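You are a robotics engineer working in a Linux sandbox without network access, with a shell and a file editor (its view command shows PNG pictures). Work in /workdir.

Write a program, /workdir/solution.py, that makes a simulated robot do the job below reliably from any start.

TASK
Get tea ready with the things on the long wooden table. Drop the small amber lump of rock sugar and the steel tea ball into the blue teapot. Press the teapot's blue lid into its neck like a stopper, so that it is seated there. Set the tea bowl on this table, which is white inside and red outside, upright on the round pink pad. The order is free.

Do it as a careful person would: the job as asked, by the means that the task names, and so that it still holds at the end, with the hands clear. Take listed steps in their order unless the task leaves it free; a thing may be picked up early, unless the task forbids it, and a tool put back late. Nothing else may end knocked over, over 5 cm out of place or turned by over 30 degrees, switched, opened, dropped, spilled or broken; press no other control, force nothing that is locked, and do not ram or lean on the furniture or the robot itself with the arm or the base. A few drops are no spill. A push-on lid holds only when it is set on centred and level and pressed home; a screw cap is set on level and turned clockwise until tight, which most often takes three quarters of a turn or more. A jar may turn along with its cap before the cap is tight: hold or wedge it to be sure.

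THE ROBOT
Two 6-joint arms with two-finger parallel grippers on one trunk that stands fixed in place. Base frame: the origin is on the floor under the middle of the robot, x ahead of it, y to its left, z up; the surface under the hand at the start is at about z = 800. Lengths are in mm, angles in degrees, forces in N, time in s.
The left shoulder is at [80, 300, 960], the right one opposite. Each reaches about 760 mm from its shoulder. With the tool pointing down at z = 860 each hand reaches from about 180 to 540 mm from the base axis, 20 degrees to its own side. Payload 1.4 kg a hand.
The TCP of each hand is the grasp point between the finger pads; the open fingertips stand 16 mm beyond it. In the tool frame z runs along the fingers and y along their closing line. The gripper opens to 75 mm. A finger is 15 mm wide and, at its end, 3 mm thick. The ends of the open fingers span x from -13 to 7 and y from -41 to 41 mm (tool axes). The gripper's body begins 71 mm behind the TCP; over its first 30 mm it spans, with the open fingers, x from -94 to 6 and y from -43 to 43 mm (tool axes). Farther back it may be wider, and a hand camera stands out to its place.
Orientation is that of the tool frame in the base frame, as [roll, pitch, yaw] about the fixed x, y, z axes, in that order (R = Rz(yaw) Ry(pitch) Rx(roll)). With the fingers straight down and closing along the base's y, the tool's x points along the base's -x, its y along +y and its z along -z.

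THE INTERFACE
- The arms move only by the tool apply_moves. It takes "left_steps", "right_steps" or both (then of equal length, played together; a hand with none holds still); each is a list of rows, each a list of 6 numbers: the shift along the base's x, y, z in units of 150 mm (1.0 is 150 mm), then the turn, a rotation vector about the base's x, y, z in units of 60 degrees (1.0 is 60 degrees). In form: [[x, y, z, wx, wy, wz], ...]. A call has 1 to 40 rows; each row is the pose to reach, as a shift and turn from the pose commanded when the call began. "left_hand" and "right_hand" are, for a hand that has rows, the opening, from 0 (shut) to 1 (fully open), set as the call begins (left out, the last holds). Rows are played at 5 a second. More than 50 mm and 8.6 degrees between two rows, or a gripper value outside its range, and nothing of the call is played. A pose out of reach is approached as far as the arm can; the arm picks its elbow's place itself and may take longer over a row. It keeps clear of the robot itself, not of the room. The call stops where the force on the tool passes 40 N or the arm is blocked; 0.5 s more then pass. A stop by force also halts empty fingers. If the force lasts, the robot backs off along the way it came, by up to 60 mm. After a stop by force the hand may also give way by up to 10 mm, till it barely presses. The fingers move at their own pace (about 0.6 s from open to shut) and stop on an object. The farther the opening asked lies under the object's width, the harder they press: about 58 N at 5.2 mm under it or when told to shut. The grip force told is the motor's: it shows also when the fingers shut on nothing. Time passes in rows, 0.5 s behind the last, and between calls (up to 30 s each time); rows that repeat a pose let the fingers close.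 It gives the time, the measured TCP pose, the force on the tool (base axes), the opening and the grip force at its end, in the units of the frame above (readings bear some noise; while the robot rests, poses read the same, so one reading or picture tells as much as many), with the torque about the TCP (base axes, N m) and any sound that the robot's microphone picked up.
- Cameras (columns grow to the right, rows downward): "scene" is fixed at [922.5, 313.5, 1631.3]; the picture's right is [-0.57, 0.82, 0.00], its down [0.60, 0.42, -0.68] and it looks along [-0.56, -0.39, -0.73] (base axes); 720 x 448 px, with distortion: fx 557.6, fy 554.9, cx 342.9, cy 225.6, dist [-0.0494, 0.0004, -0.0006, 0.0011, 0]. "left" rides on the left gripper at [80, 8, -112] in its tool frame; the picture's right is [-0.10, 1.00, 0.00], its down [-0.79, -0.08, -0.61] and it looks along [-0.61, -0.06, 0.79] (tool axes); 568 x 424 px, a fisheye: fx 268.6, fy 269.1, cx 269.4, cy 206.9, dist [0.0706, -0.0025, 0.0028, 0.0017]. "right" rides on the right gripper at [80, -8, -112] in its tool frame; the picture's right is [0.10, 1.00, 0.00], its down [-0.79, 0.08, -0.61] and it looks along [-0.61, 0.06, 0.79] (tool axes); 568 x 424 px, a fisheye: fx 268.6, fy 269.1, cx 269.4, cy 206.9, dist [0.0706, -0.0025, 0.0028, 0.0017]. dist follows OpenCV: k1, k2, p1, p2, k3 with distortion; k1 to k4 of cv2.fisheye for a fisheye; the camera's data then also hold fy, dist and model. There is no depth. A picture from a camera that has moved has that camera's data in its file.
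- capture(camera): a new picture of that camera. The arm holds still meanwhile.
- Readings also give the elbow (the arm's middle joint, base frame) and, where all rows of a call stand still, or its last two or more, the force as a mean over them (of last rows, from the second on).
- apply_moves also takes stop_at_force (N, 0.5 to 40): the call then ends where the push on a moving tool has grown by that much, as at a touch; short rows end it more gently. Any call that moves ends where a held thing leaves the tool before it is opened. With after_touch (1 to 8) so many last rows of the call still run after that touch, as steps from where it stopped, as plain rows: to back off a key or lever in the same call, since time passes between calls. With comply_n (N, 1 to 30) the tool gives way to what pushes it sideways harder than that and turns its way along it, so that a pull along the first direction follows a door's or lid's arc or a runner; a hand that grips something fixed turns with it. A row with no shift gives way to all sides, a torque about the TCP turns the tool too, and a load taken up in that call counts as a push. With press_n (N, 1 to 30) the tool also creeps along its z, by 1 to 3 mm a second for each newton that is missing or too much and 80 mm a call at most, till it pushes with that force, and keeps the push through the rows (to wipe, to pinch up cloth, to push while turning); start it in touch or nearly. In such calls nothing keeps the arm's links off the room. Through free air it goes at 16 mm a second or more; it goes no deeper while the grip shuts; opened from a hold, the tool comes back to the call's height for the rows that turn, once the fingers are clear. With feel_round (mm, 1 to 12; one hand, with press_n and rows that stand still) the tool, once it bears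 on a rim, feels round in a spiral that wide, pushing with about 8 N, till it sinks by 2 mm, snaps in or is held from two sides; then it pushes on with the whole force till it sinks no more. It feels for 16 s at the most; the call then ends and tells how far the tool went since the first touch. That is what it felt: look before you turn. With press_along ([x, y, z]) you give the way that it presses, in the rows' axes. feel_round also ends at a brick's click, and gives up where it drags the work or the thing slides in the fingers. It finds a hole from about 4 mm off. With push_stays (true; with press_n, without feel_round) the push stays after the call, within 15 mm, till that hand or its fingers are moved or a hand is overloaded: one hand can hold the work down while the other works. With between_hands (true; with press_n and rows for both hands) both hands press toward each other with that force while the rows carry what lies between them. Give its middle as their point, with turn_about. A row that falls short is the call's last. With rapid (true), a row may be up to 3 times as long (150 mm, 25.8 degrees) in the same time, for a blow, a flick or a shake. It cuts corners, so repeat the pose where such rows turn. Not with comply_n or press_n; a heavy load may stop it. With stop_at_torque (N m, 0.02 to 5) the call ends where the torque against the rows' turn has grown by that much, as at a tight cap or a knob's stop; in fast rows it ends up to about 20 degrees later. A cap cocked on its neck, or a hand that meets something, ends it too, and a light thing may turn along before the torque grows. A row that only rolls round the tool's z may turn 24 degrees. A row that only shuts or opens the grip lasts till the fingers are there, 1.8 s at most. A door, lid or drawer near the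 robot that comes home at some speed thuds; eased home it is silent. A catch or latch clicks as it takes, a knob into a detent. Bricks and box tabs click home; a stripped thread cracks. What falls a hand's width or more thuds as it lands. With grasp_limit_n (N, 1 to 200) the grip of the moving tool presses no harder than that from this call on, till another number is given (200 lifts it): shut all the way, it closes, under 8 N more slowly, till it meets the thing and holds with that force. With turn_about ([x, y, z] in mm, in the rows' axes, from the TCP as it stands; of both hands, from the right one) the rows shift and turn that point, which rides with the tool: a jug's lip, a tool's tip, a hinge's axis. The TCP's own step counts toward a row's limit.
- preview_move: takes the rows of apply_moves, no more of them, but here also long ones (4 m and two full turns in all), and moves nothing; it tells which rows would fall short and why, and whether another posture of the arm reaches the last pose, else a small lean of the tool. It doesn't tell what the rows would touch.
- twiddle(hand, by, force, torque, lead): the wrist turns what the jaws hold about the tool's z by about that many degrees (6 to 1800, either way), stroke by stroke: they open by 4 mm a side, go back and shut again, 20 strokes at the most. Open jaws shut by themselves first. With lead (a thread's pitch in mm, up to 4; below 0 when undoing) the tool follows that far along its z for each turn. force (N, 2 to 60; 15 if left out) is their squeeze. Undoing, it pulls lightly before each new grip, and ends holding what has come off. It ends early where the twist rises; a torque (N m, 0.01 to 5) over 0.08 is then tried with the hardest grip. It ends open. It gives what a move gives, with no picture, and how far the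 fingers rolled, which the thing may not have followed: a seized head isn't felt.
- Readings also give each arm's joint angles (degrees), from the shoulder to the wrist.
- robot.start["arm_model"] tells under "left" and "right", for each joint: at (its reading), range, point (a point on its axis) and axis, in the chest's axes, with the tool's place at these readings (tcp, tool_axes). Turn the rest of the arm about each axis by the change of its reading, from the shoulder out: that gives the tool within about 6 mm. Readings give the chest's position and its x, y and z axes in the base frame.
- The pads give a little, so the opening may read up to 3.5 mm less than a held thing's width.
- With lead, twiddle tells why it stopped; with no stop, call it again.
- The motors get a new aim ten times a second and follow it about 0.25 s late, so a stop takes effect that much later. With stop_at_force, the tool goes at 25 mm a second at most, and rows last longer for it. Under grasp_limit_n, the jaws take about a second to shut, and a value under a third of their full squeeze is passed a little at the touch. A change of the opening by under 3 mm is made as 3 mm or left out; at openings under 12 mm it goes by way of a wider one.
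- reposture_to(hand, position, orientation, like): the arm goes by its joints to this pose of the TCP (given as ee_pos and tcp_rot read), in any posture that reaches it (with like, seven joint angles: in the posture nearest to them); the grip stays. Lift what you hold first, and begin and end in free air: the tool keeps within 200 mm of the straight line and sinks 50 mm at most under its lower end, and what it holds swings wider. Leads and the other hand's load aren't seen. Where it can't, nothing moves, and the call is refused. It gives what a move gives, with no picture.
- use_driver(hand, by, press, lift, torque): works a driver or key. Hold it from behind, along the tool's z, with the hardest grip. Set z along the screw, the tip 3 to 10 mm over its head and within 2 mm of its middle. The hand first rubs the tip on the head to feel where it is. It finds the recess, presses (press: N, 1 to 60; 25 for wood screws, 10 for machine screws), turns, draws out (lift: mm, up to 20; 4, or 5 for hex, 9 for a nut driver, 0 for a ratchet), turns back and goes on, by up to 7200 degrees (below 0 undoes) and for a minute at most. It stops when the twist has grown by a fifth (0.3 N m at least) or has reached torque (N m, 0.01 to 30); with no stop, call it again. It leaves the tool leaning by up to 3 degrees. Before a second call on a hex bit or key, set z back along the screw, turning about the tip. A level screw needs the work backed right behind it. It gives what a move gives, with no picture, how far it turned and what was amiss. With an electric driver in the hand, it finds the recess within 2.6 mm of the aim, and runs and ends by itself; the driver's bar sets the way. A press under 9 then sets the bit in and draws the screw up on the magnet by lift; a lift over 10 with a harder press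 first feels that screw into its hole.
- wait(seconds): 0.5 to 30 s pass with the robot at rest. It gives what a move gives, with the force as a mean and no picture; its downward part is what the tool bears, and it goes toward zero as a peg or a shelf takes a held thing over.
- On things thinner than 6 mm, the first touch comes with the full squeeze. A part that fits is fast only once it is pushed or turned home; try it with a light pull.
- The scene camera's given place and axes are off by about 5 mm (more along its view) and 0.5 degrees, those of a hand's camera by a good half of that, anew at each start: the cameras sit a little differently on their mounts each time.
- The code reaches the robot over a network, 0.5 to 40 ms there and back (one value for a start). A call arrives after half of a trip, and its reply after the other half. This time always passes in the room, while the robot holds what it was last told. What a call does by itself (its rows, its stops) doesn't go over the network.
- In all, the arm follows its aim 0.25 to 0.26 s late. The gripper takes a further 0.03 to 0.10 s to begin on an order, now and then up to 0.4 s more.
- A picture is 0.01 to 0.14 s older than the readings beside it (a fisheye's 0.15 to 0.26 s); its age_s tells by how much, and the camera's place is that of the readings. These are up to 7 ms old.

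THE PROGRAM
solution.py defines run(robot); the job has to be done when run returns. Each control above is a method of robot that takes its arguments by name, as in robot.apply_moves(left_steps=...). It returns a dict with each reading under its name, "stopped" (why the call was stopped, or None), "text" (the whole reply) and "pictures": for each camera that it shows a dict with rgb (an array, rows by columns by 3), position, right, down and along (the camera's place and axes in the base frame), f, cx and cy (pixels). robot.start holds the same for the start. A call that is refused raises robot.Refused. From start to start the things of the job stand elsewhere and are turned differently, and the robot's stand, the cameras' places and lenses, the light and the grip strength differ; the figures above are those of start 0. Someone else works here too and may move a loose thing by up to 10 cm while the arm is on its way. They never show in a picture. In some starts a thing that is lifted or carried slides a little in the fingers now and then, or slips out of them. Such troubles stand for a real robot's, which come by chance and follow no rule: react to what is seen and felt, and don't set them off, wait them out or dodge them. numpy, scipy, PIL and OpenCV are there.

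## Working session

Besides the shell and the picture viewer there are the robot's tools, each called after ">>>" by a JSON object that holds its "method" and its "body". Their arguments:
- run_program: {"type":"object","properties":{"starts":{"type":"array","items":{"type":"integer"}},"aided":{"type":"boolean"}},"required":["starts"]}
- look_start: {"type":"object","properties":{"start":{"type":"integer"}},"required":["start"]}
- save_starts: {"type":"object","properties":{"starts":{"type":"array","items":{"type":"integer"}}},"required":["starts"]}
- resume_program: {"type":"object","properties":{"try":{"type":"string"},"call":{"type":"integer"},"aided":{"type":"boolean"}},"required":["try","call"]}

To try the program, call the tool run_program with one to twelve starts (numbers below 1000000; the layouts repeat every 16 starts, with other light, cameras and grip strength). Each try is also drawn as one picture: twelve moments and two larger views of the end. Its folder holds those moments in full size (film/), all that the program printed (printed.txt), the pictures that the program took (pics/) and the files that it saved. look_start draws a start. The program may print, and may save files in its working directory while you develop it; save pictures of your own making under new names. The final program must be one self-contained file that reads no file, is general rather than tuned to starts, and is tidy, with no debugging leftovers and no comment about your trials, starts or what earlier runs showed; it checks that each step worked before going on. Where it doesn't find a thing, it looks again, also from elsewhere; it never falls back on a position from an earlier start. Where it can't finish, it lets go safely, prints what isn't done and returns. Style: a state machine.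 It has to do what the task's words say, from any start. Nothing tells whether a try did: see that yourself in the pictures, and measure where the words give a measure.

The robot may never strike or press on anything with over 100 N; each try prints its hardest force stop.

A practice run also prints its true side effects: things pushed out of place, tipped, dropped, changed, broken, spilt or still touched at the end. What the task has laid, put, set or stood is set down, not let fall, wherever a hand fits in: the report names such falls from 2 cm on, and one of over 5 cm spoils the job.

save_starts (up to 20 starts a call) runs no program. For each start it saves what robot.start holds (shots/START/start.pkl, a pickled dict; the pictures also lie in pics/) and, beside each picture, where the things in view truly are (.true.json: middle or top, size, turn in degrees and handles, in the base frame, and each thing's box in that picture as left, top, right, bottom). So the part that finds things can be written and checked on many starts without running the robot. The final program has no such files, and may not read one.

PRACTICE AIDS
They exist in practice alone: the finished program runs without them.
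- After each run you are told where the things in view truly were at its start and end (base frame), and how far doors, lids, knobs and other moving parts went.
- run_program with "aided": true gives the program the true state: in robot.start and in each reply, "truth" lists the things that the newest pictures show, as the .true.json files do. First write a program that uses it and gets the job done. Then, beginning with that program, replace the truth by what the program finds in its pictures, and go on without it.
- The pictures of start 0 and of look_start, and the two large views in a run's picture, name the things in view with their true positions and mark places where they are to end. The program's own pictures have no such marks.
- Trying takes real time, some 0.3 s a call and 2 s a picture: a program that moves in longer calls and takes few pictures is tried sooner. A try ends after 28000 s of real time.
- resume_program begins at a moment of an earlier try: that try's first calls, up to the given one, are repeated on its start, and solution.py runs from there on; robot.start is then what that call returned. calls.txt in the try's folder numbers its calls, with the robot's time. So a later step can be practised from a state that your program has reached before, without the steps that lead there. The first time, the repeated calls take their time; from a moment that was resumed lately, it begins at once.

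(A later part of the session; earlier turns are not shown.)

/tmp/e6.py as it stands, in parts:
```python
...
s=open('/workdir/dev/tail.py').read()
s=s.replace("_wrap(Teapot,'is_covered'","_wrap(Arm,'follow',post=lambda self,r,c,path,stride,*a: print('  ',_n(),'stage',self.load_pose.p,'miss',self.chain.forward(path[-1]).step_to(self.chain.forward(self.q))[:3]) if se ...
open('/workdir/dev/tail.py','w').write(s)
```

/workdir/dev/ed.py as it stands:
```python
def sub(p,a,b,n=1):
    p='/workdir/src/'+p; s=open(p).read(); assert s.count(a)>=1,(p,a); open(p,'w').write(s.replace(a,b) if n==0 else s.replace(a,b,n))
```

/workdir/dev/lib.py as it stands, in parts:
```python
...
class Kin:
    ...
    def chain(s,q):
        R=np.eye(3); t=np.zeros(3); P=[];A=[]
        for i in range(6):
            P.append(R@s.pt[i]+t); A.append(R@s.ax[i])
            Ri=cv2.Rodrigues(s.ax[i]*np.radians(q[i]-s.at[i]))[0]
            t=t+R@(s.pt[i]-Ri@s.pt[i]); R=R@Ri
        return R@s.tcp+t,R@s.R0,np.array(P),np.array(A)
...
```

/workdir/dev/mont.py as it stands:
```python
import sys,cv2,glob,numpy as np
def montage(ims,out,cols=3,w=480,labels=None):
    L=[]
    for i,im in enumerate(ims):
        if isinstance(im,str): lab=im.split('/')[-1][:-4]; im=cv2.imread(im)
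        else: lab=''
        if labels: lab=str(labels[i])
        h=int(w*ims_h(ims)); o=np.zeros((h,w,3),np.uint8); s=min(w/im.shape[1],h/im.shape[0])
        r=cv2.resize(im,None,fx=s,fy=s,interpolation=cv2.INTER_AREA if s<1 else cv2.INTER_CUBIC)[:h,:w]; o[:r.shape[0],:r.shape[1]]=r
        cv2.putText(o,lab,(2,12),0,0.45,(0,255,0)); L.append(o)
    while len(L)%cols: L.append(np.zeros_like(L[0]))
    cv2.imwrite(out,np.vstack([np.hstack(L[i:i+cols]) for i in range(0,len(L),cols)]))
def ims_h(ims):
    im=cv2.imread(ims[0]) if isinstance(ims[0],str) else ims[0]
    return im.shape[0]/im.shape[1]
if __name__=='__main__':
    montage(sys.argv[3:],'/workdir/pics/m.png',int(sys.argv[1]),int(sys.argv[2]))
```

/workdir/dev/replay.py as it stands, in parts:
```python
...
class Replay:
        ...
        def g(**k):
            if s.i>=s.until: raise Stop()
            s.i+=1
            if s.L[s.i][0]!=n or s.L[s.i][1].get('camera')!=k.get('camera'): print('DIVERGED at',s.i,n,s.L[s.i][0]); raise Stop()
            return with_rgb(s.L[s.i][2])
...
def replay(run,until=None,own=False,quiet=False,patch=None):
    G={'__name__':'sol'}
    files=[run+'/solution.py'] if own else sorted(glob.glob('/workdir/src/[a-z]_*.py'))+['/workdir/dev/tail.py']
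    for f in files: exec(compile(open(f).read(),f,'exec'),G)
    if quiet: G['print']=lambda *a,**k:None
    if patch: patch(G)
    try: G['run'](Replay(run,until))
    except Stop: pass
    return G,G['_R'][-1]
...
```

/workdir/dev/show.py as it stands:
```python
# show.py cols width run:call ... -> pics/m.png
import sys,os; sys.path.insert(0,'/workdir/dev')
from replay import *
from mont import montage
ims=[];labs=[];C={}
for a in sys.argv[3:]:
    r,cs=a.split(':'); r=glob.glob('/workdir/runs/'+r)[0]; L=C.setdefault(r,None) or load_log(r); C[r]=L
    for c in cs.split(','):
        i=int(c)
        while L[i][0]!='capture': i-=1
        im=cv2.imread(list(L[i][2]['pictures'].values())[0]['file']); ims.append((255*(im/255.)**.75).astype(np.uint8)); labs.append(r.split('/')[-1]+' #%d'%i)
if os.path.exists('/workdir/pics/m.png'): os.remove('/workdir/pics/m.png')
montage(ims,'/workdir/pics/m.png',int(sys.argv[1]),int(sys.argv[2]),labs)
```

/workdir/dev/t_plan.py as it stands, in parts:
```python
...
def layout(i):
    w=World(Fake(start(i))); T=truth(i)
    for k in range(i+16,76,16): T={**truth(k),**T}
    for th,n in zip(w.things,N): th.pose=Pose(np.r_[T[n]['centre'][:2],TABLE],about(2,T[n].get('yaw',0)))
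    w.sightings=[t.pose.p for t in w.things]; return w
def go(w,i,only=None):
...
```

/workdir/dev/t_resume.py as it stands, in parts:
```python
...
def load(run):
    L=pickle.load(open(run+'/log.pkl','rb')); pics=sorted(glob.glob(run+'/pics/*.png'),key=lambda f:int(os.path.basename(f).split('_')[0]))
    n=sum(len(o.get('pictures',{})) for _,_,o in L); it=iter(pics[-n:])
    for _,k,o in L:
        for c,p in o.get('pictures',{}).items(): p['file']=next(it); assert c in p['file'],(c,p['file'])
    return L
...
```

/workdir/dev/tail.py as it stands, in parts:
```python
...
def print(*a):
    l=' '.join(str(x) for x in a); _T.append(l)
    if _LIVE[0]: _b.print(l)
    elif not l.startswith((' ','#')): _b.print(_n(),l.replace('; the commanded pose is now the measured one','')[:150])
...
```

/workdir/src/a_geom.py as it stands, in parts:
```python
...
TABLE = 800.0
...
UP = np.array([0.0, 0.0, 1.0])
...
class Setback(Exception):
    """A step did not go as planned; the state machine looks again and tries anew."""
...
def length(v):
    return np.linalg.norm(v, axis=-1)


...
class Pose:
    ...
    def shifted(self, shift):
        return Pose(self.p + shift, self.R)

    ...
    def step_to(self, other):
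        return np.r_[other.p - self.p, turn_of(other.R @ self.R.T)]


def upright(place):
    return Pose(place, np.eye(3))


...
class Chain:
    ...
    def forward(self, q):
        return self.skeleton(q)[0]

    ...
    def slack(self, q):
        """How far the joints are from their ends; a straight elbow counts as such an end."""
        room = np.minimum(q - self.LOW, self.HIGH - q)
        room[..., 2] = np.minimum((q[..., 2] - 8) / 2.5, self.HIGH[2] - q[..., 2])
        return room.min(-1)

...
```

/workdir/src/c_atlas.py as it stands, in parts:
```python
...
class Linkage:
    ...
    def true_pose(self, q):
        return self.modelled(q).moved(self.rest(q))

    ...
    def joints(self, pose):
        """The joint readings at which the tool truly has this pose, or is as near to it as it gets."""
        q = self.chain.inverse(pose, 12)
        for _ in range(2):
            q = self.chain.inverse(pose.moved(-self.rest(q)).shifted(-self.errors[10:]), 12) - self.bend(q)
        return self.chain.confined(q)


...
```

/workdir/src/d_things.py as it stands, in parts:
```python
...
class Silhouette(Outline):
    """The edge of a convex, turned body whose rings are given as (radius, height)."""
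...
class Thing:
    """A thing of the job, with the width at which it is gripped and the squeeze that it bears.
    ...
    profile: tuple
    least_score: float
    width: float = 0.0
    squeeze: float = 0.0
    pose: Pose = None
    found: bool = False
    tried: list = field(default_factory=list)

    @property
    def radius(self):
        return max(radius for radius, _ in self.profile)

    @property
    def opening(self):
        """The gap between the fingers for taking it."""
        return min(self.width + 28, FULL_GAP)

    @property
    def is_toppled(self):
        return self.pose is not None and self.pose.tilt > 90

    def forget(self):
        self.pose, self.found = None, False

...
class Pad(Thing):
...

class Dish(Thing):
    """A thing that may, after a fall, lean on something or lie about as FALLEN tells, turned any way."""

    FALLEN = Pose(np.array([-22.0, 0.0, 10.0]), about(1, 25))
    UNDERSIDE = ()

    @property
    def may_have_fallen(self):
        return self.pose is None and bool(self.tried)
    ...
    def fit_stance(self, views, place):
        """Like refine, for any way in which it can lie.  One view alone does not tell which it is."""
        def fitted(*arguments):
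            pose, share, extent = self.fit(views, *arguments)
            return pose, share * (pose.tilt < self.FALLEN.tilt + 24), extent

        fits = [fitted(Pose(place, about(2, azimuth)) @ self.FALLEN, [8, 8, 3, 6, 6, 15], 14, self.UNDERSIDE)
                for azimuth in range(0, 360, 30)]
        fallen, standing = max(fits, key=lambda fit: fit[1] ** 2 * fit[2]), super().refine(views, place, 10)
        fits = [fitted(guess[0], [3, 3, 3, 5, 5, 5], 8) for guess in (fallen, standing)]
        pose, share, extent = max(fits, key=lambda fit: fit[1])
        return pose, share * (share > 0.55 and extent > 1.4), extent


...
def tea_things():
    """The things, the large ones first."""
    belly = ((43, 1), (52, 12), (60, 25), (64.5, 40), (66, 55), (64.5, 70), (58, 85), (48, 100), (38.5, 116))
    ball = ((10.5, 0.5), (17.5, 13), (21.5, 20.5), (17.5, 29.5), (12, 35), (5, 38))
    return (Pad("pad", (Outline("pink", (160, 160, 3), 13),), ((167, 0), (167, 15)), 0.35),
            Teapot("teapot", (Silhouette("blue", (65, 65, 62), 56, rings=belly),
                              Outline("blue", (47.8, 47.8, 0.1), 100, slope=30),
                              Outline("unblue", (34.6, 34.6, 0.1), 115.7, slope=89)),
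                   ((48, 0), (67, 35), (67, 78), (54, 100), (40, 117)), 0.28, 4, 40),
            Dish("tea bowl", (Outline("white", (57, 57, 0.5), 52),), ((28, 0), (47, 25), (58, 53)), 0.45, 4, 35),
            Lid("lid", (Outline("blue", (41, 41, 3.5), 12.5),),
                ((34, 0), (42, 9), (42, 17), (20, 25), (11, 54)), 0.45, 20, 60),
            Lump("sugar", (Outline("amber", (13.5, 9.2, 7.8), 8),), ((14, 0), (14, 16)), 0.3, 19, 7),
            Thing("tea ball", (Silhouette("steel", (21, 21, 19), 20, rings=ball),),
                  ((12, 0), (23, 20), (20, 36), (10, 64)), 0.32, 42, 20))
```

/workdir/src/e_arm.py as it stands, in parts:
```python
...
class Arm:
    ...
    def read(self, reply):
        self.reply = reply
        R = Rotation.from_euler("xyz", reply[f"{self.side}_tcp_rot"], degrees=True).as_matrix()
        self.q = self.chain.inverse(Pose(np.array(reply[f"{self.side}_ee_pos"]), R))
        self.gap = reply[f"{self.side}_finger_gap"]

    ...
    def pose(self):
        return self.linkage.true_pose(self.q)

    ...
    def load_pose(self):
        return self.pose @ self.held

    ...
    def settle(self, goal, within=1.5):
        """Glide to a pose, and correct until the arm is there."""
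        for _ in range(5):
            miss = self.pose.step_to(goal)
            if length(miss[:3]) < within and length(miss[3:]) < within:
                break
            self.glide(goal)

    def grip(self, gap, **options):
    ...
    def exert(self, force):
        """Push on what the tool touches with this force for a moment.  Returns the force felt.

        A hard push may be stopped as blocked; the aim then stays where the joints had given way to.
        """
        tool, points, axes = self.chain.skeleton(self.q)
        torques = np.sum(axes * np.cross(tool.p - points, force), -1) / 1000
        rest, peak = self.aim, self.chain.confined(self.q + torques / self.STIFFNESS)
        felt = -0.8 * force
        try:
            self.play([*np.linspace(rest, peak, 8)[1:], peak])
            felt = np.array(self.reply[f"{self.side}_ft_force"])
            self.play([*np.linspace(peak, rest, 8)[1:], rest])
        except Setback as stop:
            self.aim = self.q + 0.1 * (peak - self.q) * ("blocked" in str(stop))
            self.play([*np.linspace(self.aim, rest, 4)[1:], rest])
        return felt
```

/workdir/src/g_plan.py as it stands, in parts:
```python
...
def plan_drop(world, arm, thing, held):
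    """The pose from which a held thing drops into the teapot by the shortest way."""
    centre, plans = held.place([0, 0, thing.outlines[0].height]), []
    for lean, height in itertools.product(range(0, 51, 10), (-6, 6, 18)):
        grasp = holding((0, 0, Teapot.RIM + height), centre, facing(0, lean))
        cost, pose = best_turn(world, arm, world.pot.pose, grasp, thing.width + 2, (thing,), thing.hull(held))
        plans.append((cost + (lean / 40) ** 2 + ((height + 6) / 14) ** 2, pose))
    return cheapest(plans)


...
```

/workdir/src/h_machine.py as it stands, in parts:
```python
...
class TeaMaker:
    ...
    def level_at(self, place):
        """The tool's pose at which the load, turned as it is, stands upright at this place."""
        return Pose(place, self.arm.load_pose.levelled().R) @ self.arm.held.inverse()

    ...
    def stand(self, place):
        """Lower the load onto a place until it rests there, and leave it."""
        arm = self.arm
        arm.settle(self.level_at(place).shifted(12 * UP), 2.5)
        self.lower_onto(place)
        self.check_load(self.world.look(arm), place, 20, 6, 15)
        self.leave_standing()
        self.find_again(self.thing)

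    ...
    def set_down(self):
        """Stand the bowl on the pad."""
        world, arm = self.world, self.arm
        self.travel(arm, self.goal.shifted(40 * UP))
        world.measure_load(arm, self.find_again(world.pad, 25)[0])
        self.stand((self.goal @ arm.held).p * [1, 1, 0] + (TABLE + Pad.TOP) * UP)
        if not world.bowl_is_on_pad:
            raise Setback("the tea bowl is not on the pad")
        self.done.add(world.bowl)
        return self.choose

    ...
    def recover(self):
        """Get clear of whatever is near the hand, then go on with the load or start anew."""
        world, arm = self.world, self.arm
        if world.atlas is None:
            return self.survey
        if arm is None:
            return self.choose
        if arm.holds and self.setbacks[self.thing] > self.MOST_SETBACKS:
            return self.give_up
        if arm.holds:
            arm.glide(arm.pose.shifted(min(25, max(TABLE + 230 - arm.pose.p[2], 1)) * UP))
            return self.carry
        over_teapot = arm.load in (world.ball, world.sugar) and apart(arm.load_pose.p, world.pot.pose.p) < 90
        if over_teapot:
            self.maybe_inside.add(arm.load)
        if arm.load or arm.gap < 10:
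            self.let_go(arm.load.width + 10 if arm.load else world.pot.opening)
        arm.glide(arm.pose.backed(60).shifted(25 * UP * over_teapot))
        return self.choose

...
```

```bash
cd /workdir; sed -n 1,135p runs/048_start8/trace.txt | cut -c1-190 | grep -v " look " | sed -n 8,95p
```

```text
#13 STATE choose None
#14 STATE fetch tea ball
   #16 locate tea ball 1 True [456.6 269.7 800.9]  [-2.   0.1  0.6] (K 0.63 1.0) (0.45 0.65 1.0)
   #18 locate tea ball 1 True [456.9 269.1 800.3]  [ 0.3 -0.6 -0.7] (K 0.77 1.0) (0.47 0.73 1.0)
   #20 locate tea ball 1 True [456.5 268.8 800.2]  [-0.4 -0.2 -0.1] (K 0.73 1.0) (0.48 0.70 1.0)
   #21 grip left 0 -> 38.8 17.6 [454.7 266.8 820.3] lean 0
#22 STATE carry tea ball
#24 STATE drop tea ball
#25 INJECT tea ball at [471.8 204.7 948.1]
  #26 !! None ['heard: thud']
Setback: injected loss
#27 STATE recover tea ball
   #28 grip left 52 -> 52.1 0.1 [467.1 204.  970.2] lean 6
#29 STATE choose tea ball
#31 STATE search tea ball
   #42 locate tea ball 5 True [367.  314.6 801.5]   (0.61 0.68 3.0)
#42 STATE fetch tea ball
   #44 locate tea ball 1 True [367.9 314.5 799.4]  [ 0.9 -0.1 -2.2] (K 0.53 1.0) (0.46 0.62 1.0)
   #45 settled [ 2.3 -0.   2.2  0.2 -0.6 -0.1]
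   #46 locate tea ball 1 True [367.7 313.7 800.4]  [-0.2 -0.8  1. ] (K 0.53 1.0) (0.45 0.63 1.0)
   #52 locate tea ball 1 True [373.1 326.1 799.2]  [ 5.4 12.4 -1.2] (K 0.20 1.0 @368,317) (0.39 0.53 1.0)
   #58 grip left 0 -> 41.9 16.9 [367.5 316.1 826.6] lean 1
  #59 !! stopped in row 5 (left hand): the held thing left the tool; the commanded pose is now the measured one []
Setback: the left arm has stopped: stopped in row 5 (left hand): the held thing left the tool; the commanded pose is now the measured one
#59 STATE recover tea ball
   #60 grip left 52 -> 52.4 0.1 [366.2 307.3 855.8] lean 2
#61 STATE choose tea ball
#63 STATE search tea ball
   #74 locate tea ball 5 True [380.8 306.2 801. ]   (0.55 0.70 3.5)
#74 STATE fetch tea ball
   #76 locate tea ball 1 True [381.6 305.8 799.5]  [ 0.8 -0.3 -1.5] (K 0.57 1.0) (0.45 0.68 1.0)
   #78 locate tea ball 1 True [381.5 306.8 798.9]  [-0.1  1.  -0.5] (K 0.55 1.0) (0.46 0.60 1.0)
   #84 locate tea ball 1 True [382.  313.5 799.3]  [0.5 6.7 0.3] (K 0.58 1.0) (0.43 0.43 1.0)
   #86 grip left 0 -> 41.5 19.6 [379.9 306.8 828. ] lean 0
#87 STATE carry tea ball
#89 STATE drop tea ball
   #91 locate teapot 1 True [474.   73.9 800.7]  [-1.2  0.9 -0.1] (K 0.71 2.0)
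   #97 settled [-17.9  -1.  -11.9   0.2   4.5  -0.4]
   #98 locate teapot 1 False    (K 0.14 1.8 @473,75) (0.62 0.09 1.7 @482,78) (0.53 0.19 0.6 @562,38) (0.50 0.02 1.6 @485,29) (0.43 0.07 1.6 @446,107)
   #99 locate teapot 2 False    (K 0.24 3.0 @474,74) (0.63 0.20 3.2 @486,76) (0.42 0.08 1.8 @422,123) (0.40 0.08 3.4 @476,25) (0.39 0.08 1.6 @408,6)
Setback: the teapot is not where it was
#99 STATE recover tea ball
#100 STATE carry tea ball
#102 STATE drop tea ball
   #104 locate teapot 1 True [473.9  74.8 800.7]  [-0.1  0.9  0.1] (K 0.49 1.7) (0.64 0.55 1.7)
   #110 settled [-24.2  -0.9  -9.8   0.2   5.6  -0.4]
   #111 locate teapot 1 False    (K 0.10 1.8 @474,74) (0.57 0.12 1.7 @490,78) (0.50 0.06 1.6 @502,28) (0.46 0.08 1.0 @430,124) (0.44 0.15 0.6 @572,14)
   #112 locate teapot 2 False    (K 0.23 3.0 @475,73) (0.57 0.19 3.1 @491,77) (0.44 0.09 1.8 @430,123) (0.40 0.08 1.5 @411,9)
Setback: the teapot is not where it was
#112 STATE recover tea ball
#113 STATE carry tea ball
#115 STATE drop tea ball
   #117 locate teapot 1 True [474.1  75.4 800.5]  [ 0.2  0.6 -0.2] (K 0.52 1.4) (0.64 0.26 1.5)
   #123 settled [-20.7  -1.  -11.4   0.5   4.8   0. ]
   #124 locate teapot 1 False    (K 0.13 1.8 @475,76) (0.71 0.10 1.8 @478,73) (0.47 0.17 0.6 @573,39) (0.45 0.08 1.0 @429,126) (0.44 0.24 0.6 @568,10)
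   #125 locate teapot 2 False    (K 0.24 3.0 @476,75) (0.57 0.22 3.2 @489,78) (0.48 0.08 1.8 @425,121) (0.37 0.05 1.5 @409,7)
Setback: the teapot is not where it was
#125 STATE recover tea ball
#126 STATE carry tea ball
#128 STATE drop tea ball
   #130 locate teapot 1 True [473.9  76.2 800.7]  [-0.2  0.8  0.2] (K 0.56 1.6) (0.58 0.32 0.6 @519,49)
   #136 settled [-15.5  -1.7 -10.6  -0.1   4.1   0.1]
   #137 locate teapot 1 False    (K 0.11 1.7 @475,75) (0.64 0.16 1.7 @483,72) (0.49 0.13 1.5 @489,33) (0.48 0.22 0.6 @564,39) (0.47 0.10 1.7 @461,105)
   #138 locate teapot 2 False    (K 0.22 3.0 @474,76) (0.61 0.25 3.2 @487,80) (0.46 0.10 1.8 @421,124) (0.43 0.09 1.5 @402,8) (0.42 0.08 3.4 @488,32)
Setback: the teapot is not where it was
#138 STATE recover tea ball
#139 STATE carry tea ball
#141 STATE park tea ball
  #144 !! stopped in row 5 (left hand): the force on the tool passed its limit at 42 N (the readings are from after the stop); the commanded pose is now the measured one []
Setback: the left arm has stopped: stopped in row 5 (left hand): the force on the tool passed its limit at 42 N (the readings are from after the stop); the commanded pose is now the measured
#144 STATE recover tea ball
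#145 STATE carry tea ball
   #146 locate teapot 1 False    (K 0.20 1.3 @473,81) (0.67 0.45 0.8 @420,53)
   #146 locate tea bowl 1 True [306.9 100.8 799.6]  [-26.2   8.   -1. ] (K 0.19 0.6 @330,90) (0.55 0.35 1.0 @310,160) (0.47 0.70 0.7) (0.46 0.28 1.0 @310,200)
#147 STATE park tea ball
Setback: the tea ball does not sit right
#153 STATE recover tea ball
#154 STATE carry tea ball
#156 STATE park tea ball
   #162 grip left 70 -> 69.8 0.0 [346.    0.8 821.6] lean 0
   #164 locate tea ball 1 True [352.    4.6 800. ]  [ 3.4  6.2 -0.9] (K 0.57 1.0) (0.48 0.58 1.0) (0.44 0.41 0.4 @423,57) (0.38 0.34 0.7 @400,70) (0.38 0.38 0.3 @429,-53)
#164 STATE choose tea ball
#166 STATE search sugar
   #177 locate teapot 5 False    (K 0.07 8.2 @476,78) (0.55 0.21 7.7 @440,53)
   #188 locate teapot 5 False    (K 0.11 1.7 @472,72) (0.62 0.36 0.8 @422,57) (0.38 0.13 1.0 @467,58)
   #203 locate teapot 7 False    (K 0.07 9.4 @472,74) (0.50 0.22 4.6 @434,55) (0.33 0.15 5.9 @412,77)
Setback: the teapot is nowhere to be seen
#203 STATE recover sugar
```

```bash
cd /workdir; python3 dev/show.py 4 420 048_start8:31,42,44,46,50,56,62,74,76,80,86,90,92,94,96,98
```

```text
(no output)
```

View /workdir/pics/m.png

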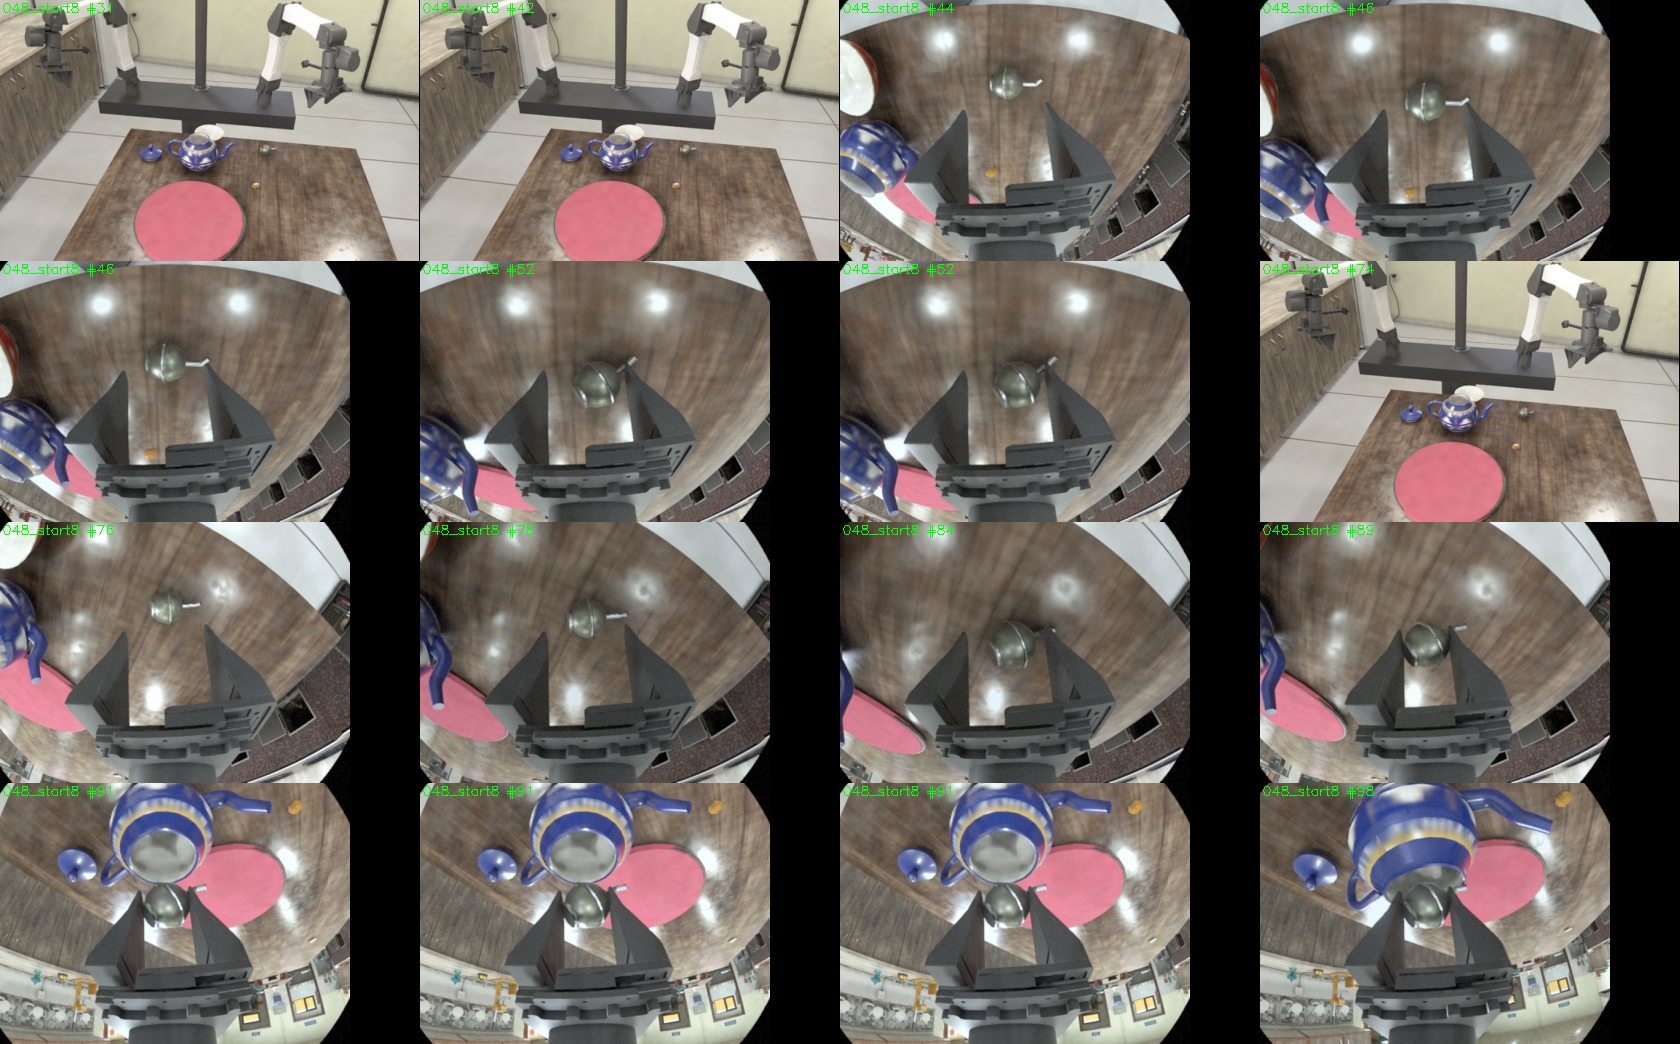

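```bash
cd /workdir
cat > dev/t_settle.py <<'EOF'
import sys; sys.path.insert(0,'/workdir/dev')
from replay import *
for run in sys.argv[1:]:
    out=[]
    def patch(G):
        A=G['Arm']; s=A.settle; g=A.glide; cur=[None]
        def glide(self,goal,*a,**k):
            g(self,goal,*a,**k)
            if cur[0] is not None: cur[0].append(np.linalg.norm(self.pose.p-self.linkage.true_pose(self.linkage.joints(goal)).p))
        def settle(self,*a,**k):
            cur[0]=[]
            try: s(self,*a,**k)
            finally:
                if len(cur[0])>1 and max(cur[0][1:])>4.5: out.append('#%d %s %s'%(len(G['_R'][0].log)-1,G['_R'][-1].thing.name,np.round(cur[0],1)))
                cur[0]=None
        A.glide=glide; A.settle=settle
    replay(os.path.abspath(run),own=True,quiet=True,patch=patch); print(run,'; '.join(out),flush=True)
EOF
(ls -d runs/042_* runs/038_* runs/039_* | timeout 570 xargs -P2 -n3 python3 dev/t_settle.py) 2>&1 | cut -c1-300; grep -h -B0 "left the tool" runs/0{2[3-9],3[025789],42}_*/trace.txt | grep -c Setback; for r in runs/0{2[3-9],3[025789],42}_*; do grep -A1 "^Setback.*left the tool" $r/trace.txt | grep STATE | sed "s|^|$r |"; done
```

```text
runs/038_start2000 
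runs/038_start2003 
runs/038_start2001 
runs/038_start2004 
runs/038_start2005 #120 tea bowl [8.1 7.  6.4 1.7]
runs/038_start2002 #22 tea ball [2.7 4.5 1.5 1.2]
runs/039_start2009 #76 lid [9.4 4.9 2.5 1.4 0.6]; #116 tea bowl [4.  5.2 4.1 2.8 3.4]
runs/039_start2006 
runs/039_start2007 #116 tea bowl [ 9.4  9.4  9.1  5.9 12.4]
runs/039_start2010 #103 lid [4.3 4.5 5.  4.4 1.1]; #107 lid [5.7 5.2 0.9]; #138 tea bowl [3.  6.  4.  4.5 0.8]
runs/039_start2008 
runs/039_start2011 
runs/042_start3004 #118 tea bowl [7.  6.5 5.4 5.7 1.7]
runs/042_start3012 #143 tea bowl [9.7 9.2 0.9]
runs/042_start3014 #121 tea bowl [33.3  7.9 17.   8.7  2.3]
runs/042_start3007 
runs/042_start3015 
runs/042_start3009 #30 tea ball [3.6 4.7 0.8]
4
runs/027_start38 #70 STATE recover lid
runs/027_start38 #121 STATE recover tea bowl
runs/028_start46 #70 STATE recover lid
runs/039_start2006 #110 STATE recover tea bowlgrep: runs/026_start34/trace.txt: No such file or directory
grep: runs/032_start64/trace.txt: No such file or directory
grep: runs/032_start65/trace.txt: No such file or directory
```

```bash
cd /workdir; cat > dev/t_moves.py <<'EOF'
import sys; sys.path.insert(0,'/workdir/dev')
from replay import *
run,a,b=sys.argv[1],int(sys.argv[2]),int(sys.argv[3])
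def patch(G):
    A=G['Arm']; f=A.lead
    def lead(self,path,gap=None):
        q0=self.q; a0=self.aim; f(self,path,gap); n=len(G['_R'][0].log)-1; m=self.chain.forward(path[-1]).step_to(self.chain.forward(self.q))
        if a<=n<=b: print('#%d rows %2d want dq %s got %s q %s miss %s load %s F %s'%(n,len(path),(path[-1]-q0).round(1),(self.q-q0).round(1),self.q[1:4].round(),m[:3].round(),self.load_pose.p.round() if self.load else '',self.reply[self.side+'_ft_force']))
    A.lead=lead
replay(os.path.abspath(run),own=True,quiet=True,patch=patch,until=b+1)
EOF
python3 dev/t_moves.py runs/042_start3014 113 123 & python3 dev/t_moves.py runs/039_start2007 109 118 > /tmp/o2; wait; cat /tmp/o2
```

```text
#113 rows 10 want dq [-14.    3.9  -8.9 -30.5  -1.8 -49.6] got [-14.3   3.7  -8.  -31.4  -1.8 -50.2] q [33. 74. 49.] miss [ 0. -3. -2.] load [463. 454. 843.] F [-5.2, -4.2, -1.0]
#114 rows 16 want dq [-26.8   3.8  -5.2 -21.4 -23.7 -41.5] got [-26.8   4.4  -5.  -21.1 -24.  -41.5] q [38. 69. 28.] miss [-3.  0. -8.] load [617. 306. 846.] F [2.8, 1.3, -1.5]
#115 rows 17 want dq [-29.9  21.1 -38.8  13.6 -20.9 -21.4] got [-30.   20.9 -38.2  13.2 -21.6 -20.9] q [59. 30. 41.] miss [-0.  1. -2.] load [684.  40. 852.] F [-9.5, 3.3, -3.3]
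#117 rows  6 want dq [  1.1  11.5 -18.9  12.4   3.7  -2. ] got [  1.1  11.3 -23.   11.6   3.1  -2.1] q [70.  7. 53.] miss [13. -3. 32.] load [707.  37. 859.] F [-9.3, 2.3, 0.4]
#118 rows  5 want dq [0.  0.1 4.1 0.8 0.6 0.1] got [ 0.2  1.2  3.3  1.4  1.  -0.3] q [71. 11. 54.] miss [-1.  1. -8.] load [687.  41. 819.] F [-13.5, 4.2, -0.5]
#119 rows  2 want dq [-0.2 -1.1  0.8 -0.7 -0.3  0.4] got [-0.2  0.7 -0.2  1.1 -0.4  0.1] q [72. 10. 55.] miss [ -5.   1. -17.] load [681.  42. 810.] F [10.4, -3.1, 1.2]
#120 rows  3 want dq [ 0.  -1.7  1.1 -1.8  0.1  0.3] got [ 0.1 -1.4  1.5 -1.2  0.2  0.6] q [70. 12. 54.] miss [-3.  2. -8.] load [684.  43. 818.] F [8.6, -1.8, -0.1]
#121 rows  2 want dq [-0.1 -0.3 -0.4 -0.6 -0.1 -0.3] got [-0.1  0.3 -2.   1.1 -0.5 -0.2] q [71. 10. 55.] miss [-2.  1. -0.] load [686.  42. 826.] F [6.8, -2.9, -0.8]
#122 rows  6 want dq [ 0.1 -1.2  6.  -5.5  0.4 -0.2] got [ 0.1 -1.3  6.  -6.5  0.4 -0.1] q [69. 16. 49.] miss [ 4. -0.  4.] load [694.  40. 817.] F [10.0, -3.1, 0.8]
#110 rows 32 want dq [ -13.6   69.2 -100.1   16.4  -41.7  -50.8] got [ -13.7   69.3 -101.6   18.5  -42.3  -50.6] q [59. 30. 48.] miss [-3.  1.  3.] load [675.  38. 851.] F [2.1, -0.3, 0.6]
#112 rows  4 want dq [ 1.1  7.  -9.4  5.1  2.9 -1.3] got [ 0.9  8.1 -9.9  5.3  2.3 -1. ] q [67. 20. 54.] miss [-0.  1. -9.] load [680.  39. 817.] F [-6.0, 1.4, -0.6]
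#113 rows  2 want dq [ 0.1 -1.1  0.5 -0.1  0.6 -0.3] got [ 0.   0.   0.2 -0.4  0.2 -0.5] q [67. 20. 53.] miss [ 0. -0. -9.] load [681.  38. 817.] F [4.3, -1.7, -0.3]
#114 rows  3 want dq [ 0.1 -1.1  0.3  0.3  0.4  0.3] got [ 0.1 -0.6  1.1 -0.5  0.3  0.3] q [66. 22. 53.] miss [-1.  1. -9.] load [679.  39. 818.] F [4.1, -2.2, -2.8]
#115 rows  2 want dq [-0.  -0.5 -0.9  0.8  0.1 -0. ] got [-0.  -0.1 -0.8  1.  -0.1  0. ] q [66. 21. 54.] miss [-2.  1. -6.] load [678.  39. 821.] F [1.0, -0.9, -3.2]
#116 rows  2 want dq [ 0.  -0.4 -0.1 -0.3  0.2 -0. ] got [ 0.  -0.7 -1.7  0.6  0.3  0. ] q [66. 19. 54.] miss [ 2. -1. 12.] load [683.  36. 840.] F [-9.5, 1.7, -2.0]
#117 rows  9 want dq [ 0.   0.1  5.1 -4.2 -0.   0.1] got [ 0.1 -1.   6.  -4.2  0.1 -0. ] q [65. 25. 50.] miss [-1.  1.  6.] load [680.  38. 820.] F [1.6, -0.5, 0.9]
```

```bash
cd /workdir; sed -n 88,100p runs/048_start8/calls.txt >/dev/null; python3 - <<'EOF'
import pickle,numpy as np
np.set_printoptions(suppress=True,precision=1,linewidth=200)
L=pickle.load(open('/workdir/runs/048_start8/log.pkl','rb'))
for i in list(range(90,112))+list(range(136,146)):
    n,k,o=L[i]
    if n=='apply_moves': print(i,len(k['left_steps']),np.array(k['left_steps'][-1][:3])*150,'->',o['left_ee_pos'],o['left_ft_force'])
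EOF
```

```text
90 28 [  85.9 -235.8  117.2] -> [468.0, 70.4, 976.6] [-2.8, 1.9, -0.8]
92 4 [ -1.9   1.4 -21.7] -> [467.7, 70.2, 946.5] [5.8, -3.6, 2.4]
93 4 [  0.1   0.9 -21.3] -> [467.1, 70.9, 942.7] [5.3, -1.8, 6.7]
94 3 [  0.1   0.4 -15.6] -> [470.7, 71.5, 941.5] [0.7, 0.2, 8.7]
95 3 [ -3.2   0.2 -13.3] -> [473.4, 71.9, 940.6] [-4.7, 1.8, 10.7]
96 3 [ -5.   -0.7 -12.1] -> [476.5, 71.1, 939.7] [-5.4, 3.6, 12.3]
97 3 [ -7.4  -0.2 -10.3] -> [485.4, 71.9, 938.2] [-2.1, 2.8, 14.0]
100 4 [ 4.5 -2.2 30.6] -> [466.9, 69.3, 942.0] [-5.1, 3.4, 6.2]
103 4 [-3.3 -0.3 30.2] -> [454.9, 69.6, 944.5] [-4.6, 4.1, -2.0]
105 6 [10.1  2.   1.3] -> [461.0, 69.8, 943.9] [3.6, -2.5, 2.9]
106 3 [  4.5   0.8 -20.1] -> [468.4, 68.8, 942.0] [1.8, -2.0, 7.6]
107 3 [ -1.3   1.  -13.8] -> [470.4, 69.1, 941.0] [-6.5, 3.6, 6.4]
108 3 [ -3.    1.  -12.5] -> [474.0, 70.1, 940.1] [-7.6, 2.6, 11.2]
109 3 [ -5.7   0.1 -11.3] -> [483.5, 69.5, 938.4] [-3.8, 2.6, 12.2]
110 4 [-14.7   0.2 -10.2] -> [491.5, 70.9, 936.1] [1.3, 1.1, 14.7]
136 5 [-17.3   0.5  -8.3] -> [482.1, 72.5, 936.0] [1.2, 2.1, 17.0]
139 4 [ 4.7 -2.4 30.7] -> [444.6, 63.1, 930.9] [-2.5, 2.1, 6.5]
142 32 [-84.3 -66.4 -86.1] -> [344.1, -8.0, 864.1] [-3.1, -7.2, 18.5]
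143 7 [ 20.5   6.  -31.2] -> [367.9, -9.4, 862.1] [-10.8, -2.3, 26.7]
144 5 [ -1.6   5.3 -24.6] -> [376.4, -12.6, 847.8] [5.5, -6.5, 0.3]
145 4 [ 1.1 -1.3 30.5] -> [376.0, -12.9, 872.1] [0.2, -0.5, -2.5]
```

```bash
cd /workdir; cat > /tmp/e9.py <<'EOF'
exec(open('/workdir/dev/ed.py').read())
sub('e_arm.py','''        """Glide to a pose, and correct until the arm is there."""
        for _ in range(5):
            miss = self.pose.step_to(goal)
            if length(miss[:3]) < within and length(miss[3:]) < within:
                break
            self.glide(goal)
''','''        """Glide to a pose, and correct until the arm is as near as it reaches, but not against an obstacle."""
        nearest = self.linkage.true_pose(self.linkage.joints(goal))
        for glides in range(5):
            miss = self.pose.step_to(nearest)
            if length(miss[:3]) < within and length(miss[3:]) < within:
                break
            if glides > 1 and length(miss[:3]) > 12:
                raise Setback(f"something holds the {self.side} hand back")
            self.glide(goal)
''')
sub('h_machine.py','''            arm.glide(arm.pose.shifted(min(25, max(TABLE + 230 - arm.pose.p[2], 1)) * UP))
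''','''            arm.settle(arm.pose.shifted(np.clip(TABLE + 230 - arm.pose.p[2], 0, 25) * UP), 7)
''')
sub('h_machine.py','''        arm.settle(self.level_at(place).shifted(12 * UP), 2.5)
''','''        arm.settle(self.level_at(place).shifted(15 * UP), 6)
''')
sub('h_machine.py','''        """Stand the bowl on the pad."""''','''        """Stand the bowl on the pad, unless it has slid so that the hand no longer gets it there."""''')
sub('h_machine.py','''        self.stand((self.goal @ arm.held).p * [1, 1, 0] + (TABLE + Pad.TOP) * UP)
''','''        place = (self.goal @ arm.held).p * [1, 1, 0] + (TABLE + Pad.TOP) * UP
        if arm.chain.slack(arm.linkage.joints(self.level_at(place))) < 1.8:
            return self.carry
        self.stand(place)
''')
sub('d_things.py','''        return pose, share * (share > 0.55 and extent > 1.4), extent
''','''        return pose if pose.tilt > 7 else upright(pose.p), share * (share > 0.55 and extent > 1.4), extent
''')
sub('d_things.py','''    @property
    def may_have_fallen(self):
        return self.pose is None and bool(self.tried)

''','')
sub('d_things.py','''    def forget(self):''','''    @property
    def may_have_fallen(self):
        return self.pose is None and bool(self.tried)

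    def forget(self):''')
sub('d_things.py','''class Dish(Thing):''','''class Ball(Thing):
    """The tea ball.  After a fall it may lie on its side, and its stem may point any way."""

    FALLEN_PROFILE = ((46, 0), (46, 28), (10, 64))

    def refine(self, views, place, spread):
        if self.may_have_fallen:
            self.profile = self.FALLEN_PROFILE
        return super().refine(views, place, spread)


class Dish(Thing):''')
sub('d_things.py','''            Thing("tea ball", (Silhouette("steel", (21, 21, 19), 20, rings=ball),),
                  ((12''','''            Ball("tea ball", (Silhouette("steel", (21, 21, 19), 20, rings=ball),),
                 ((12''')
sub('g_plan.py','''(-6, 6, 18)):''','''(-6, 6, 18, 28, 38)):''')
EOF
python3 /tmp/e9.py; cat > /tmp/t.py <<'EOF'
exec(open('/workdir/dev/t_plan.py').read().split("if __name__")[0])
for i in range(16):
    w=layout(i); w.ball.profile=Ball.FALLEN_PROFILE; go(w,i,['tea ball'])
EOF
python3 /tmp/t.py
```

```text
0 tea ball l lean 22 yaw   3 roll    8 slack 42 room  21 | cost 9.0 lean 20 yaw  -0 roll   -1 slack 12 [ -0.   0. 144.]  3.0s
1 tea ball r lean 38 yaw  -1 roll   -2 slack 14 room  39 | cost 9.0 lean 40 yaw  -2 roll   -2 slack 33 [  0.   0. 144.]  2.4s
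2 tea ball r lean 22 yaw   1 roll    1 slack 30 room  40 | cost 8.3 lean 20 yaw   0 roll    0 slack 21 [  0.   0. 144.]  3.9s
3 tea ball l lean 22 yaw   0 roll    1 slack 33 room  64 | cost 8.4 lean 20 yaw  -1 roll   -2 slack 19 [ -0.  -0. 144.]  2.4s
4 tea ball r lean 22 yaw  -1 roll   -3 slack 32 room  43 | cost 8.4 lean 20 yaw   0 roll    1 slack 19 [  0.   0. 144.]  2.8s
5 tea ball l lean 22 yaw  -1 roll   -2 slack 42 room  46 | cost 8.3 lean 20 yaw  -1 roll   -2 slack 20 [  0.   0. 144.]  2.8s
6 tea ball l lean  8 yaw  -0 roll   -1 slack 25 room  19 | cost 9.1 lean 10 yaw  -0 roll   -2 slack 21 [  0.   0. 144.]  3.2s
7 tea ball l lean  8 yaw  -3 roll  -20 slack 36 room  25 | cost 8.5 lean 10 yaw  -0 roll   -1 slack 24 [  0.   0. 144.]  3.4s
8 tea ball l lean 22 yaw  -6 roll  -15 slack 36 room   9 | cost 8.4 lean 20 yaw   0 roll    1 slack 18 [  0.   0. 144.]  2.3s
9 tea ball l lean 22 yaw  15 roll   42 slack 27 room  30 | cost 8.3 lean 20 yaw   1 roll    2 slack 24 [  0.   0. 144.]  3.2s
10 tea ball l lean 22 yaw  -1 roll   -1 slack 35 room  73 | cost 8.3 lean 20 yaw  -1 roll   -2 slack 26 [  0.   0. 144.]  3.1s
11 tea ball l lean 22 yaw  -2 roll   -5 slack 41 room  14 | cost 8.3 lean 20 yaw   0 roll    0 slack 26 [  0.   0. 144.]  3.0s
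12 tea ball l lean 38 yaw  18 roll   24 slack 38 room   9 | cost 9.0 lean 40 yaw   1 roll    1 slack 30 [  0.  -0. 144.]  1.6s
13 tea ball r lean 22 yaw   2 roll    6 slack 36 room  26 | cost 8.3 lean 20 yaw   0 roll    1 slack 19 [  0.  -0. 144.]  3.6s
14 tea ball l lean 22 yaw  -1 roll   -3 slack 37 room  28 | cost 8.4 lean 20 yaw   0 roll    0 slack 16 [  0.   0. 144.]  3.4s
15 tea ball l lean 22 yaw  -0 roll   -0 slack 34 room  48 | cost 8.3 lean 20 yaw  -0 roll   -1 slack 27 [  0.   0. 144.]  3.4s
```

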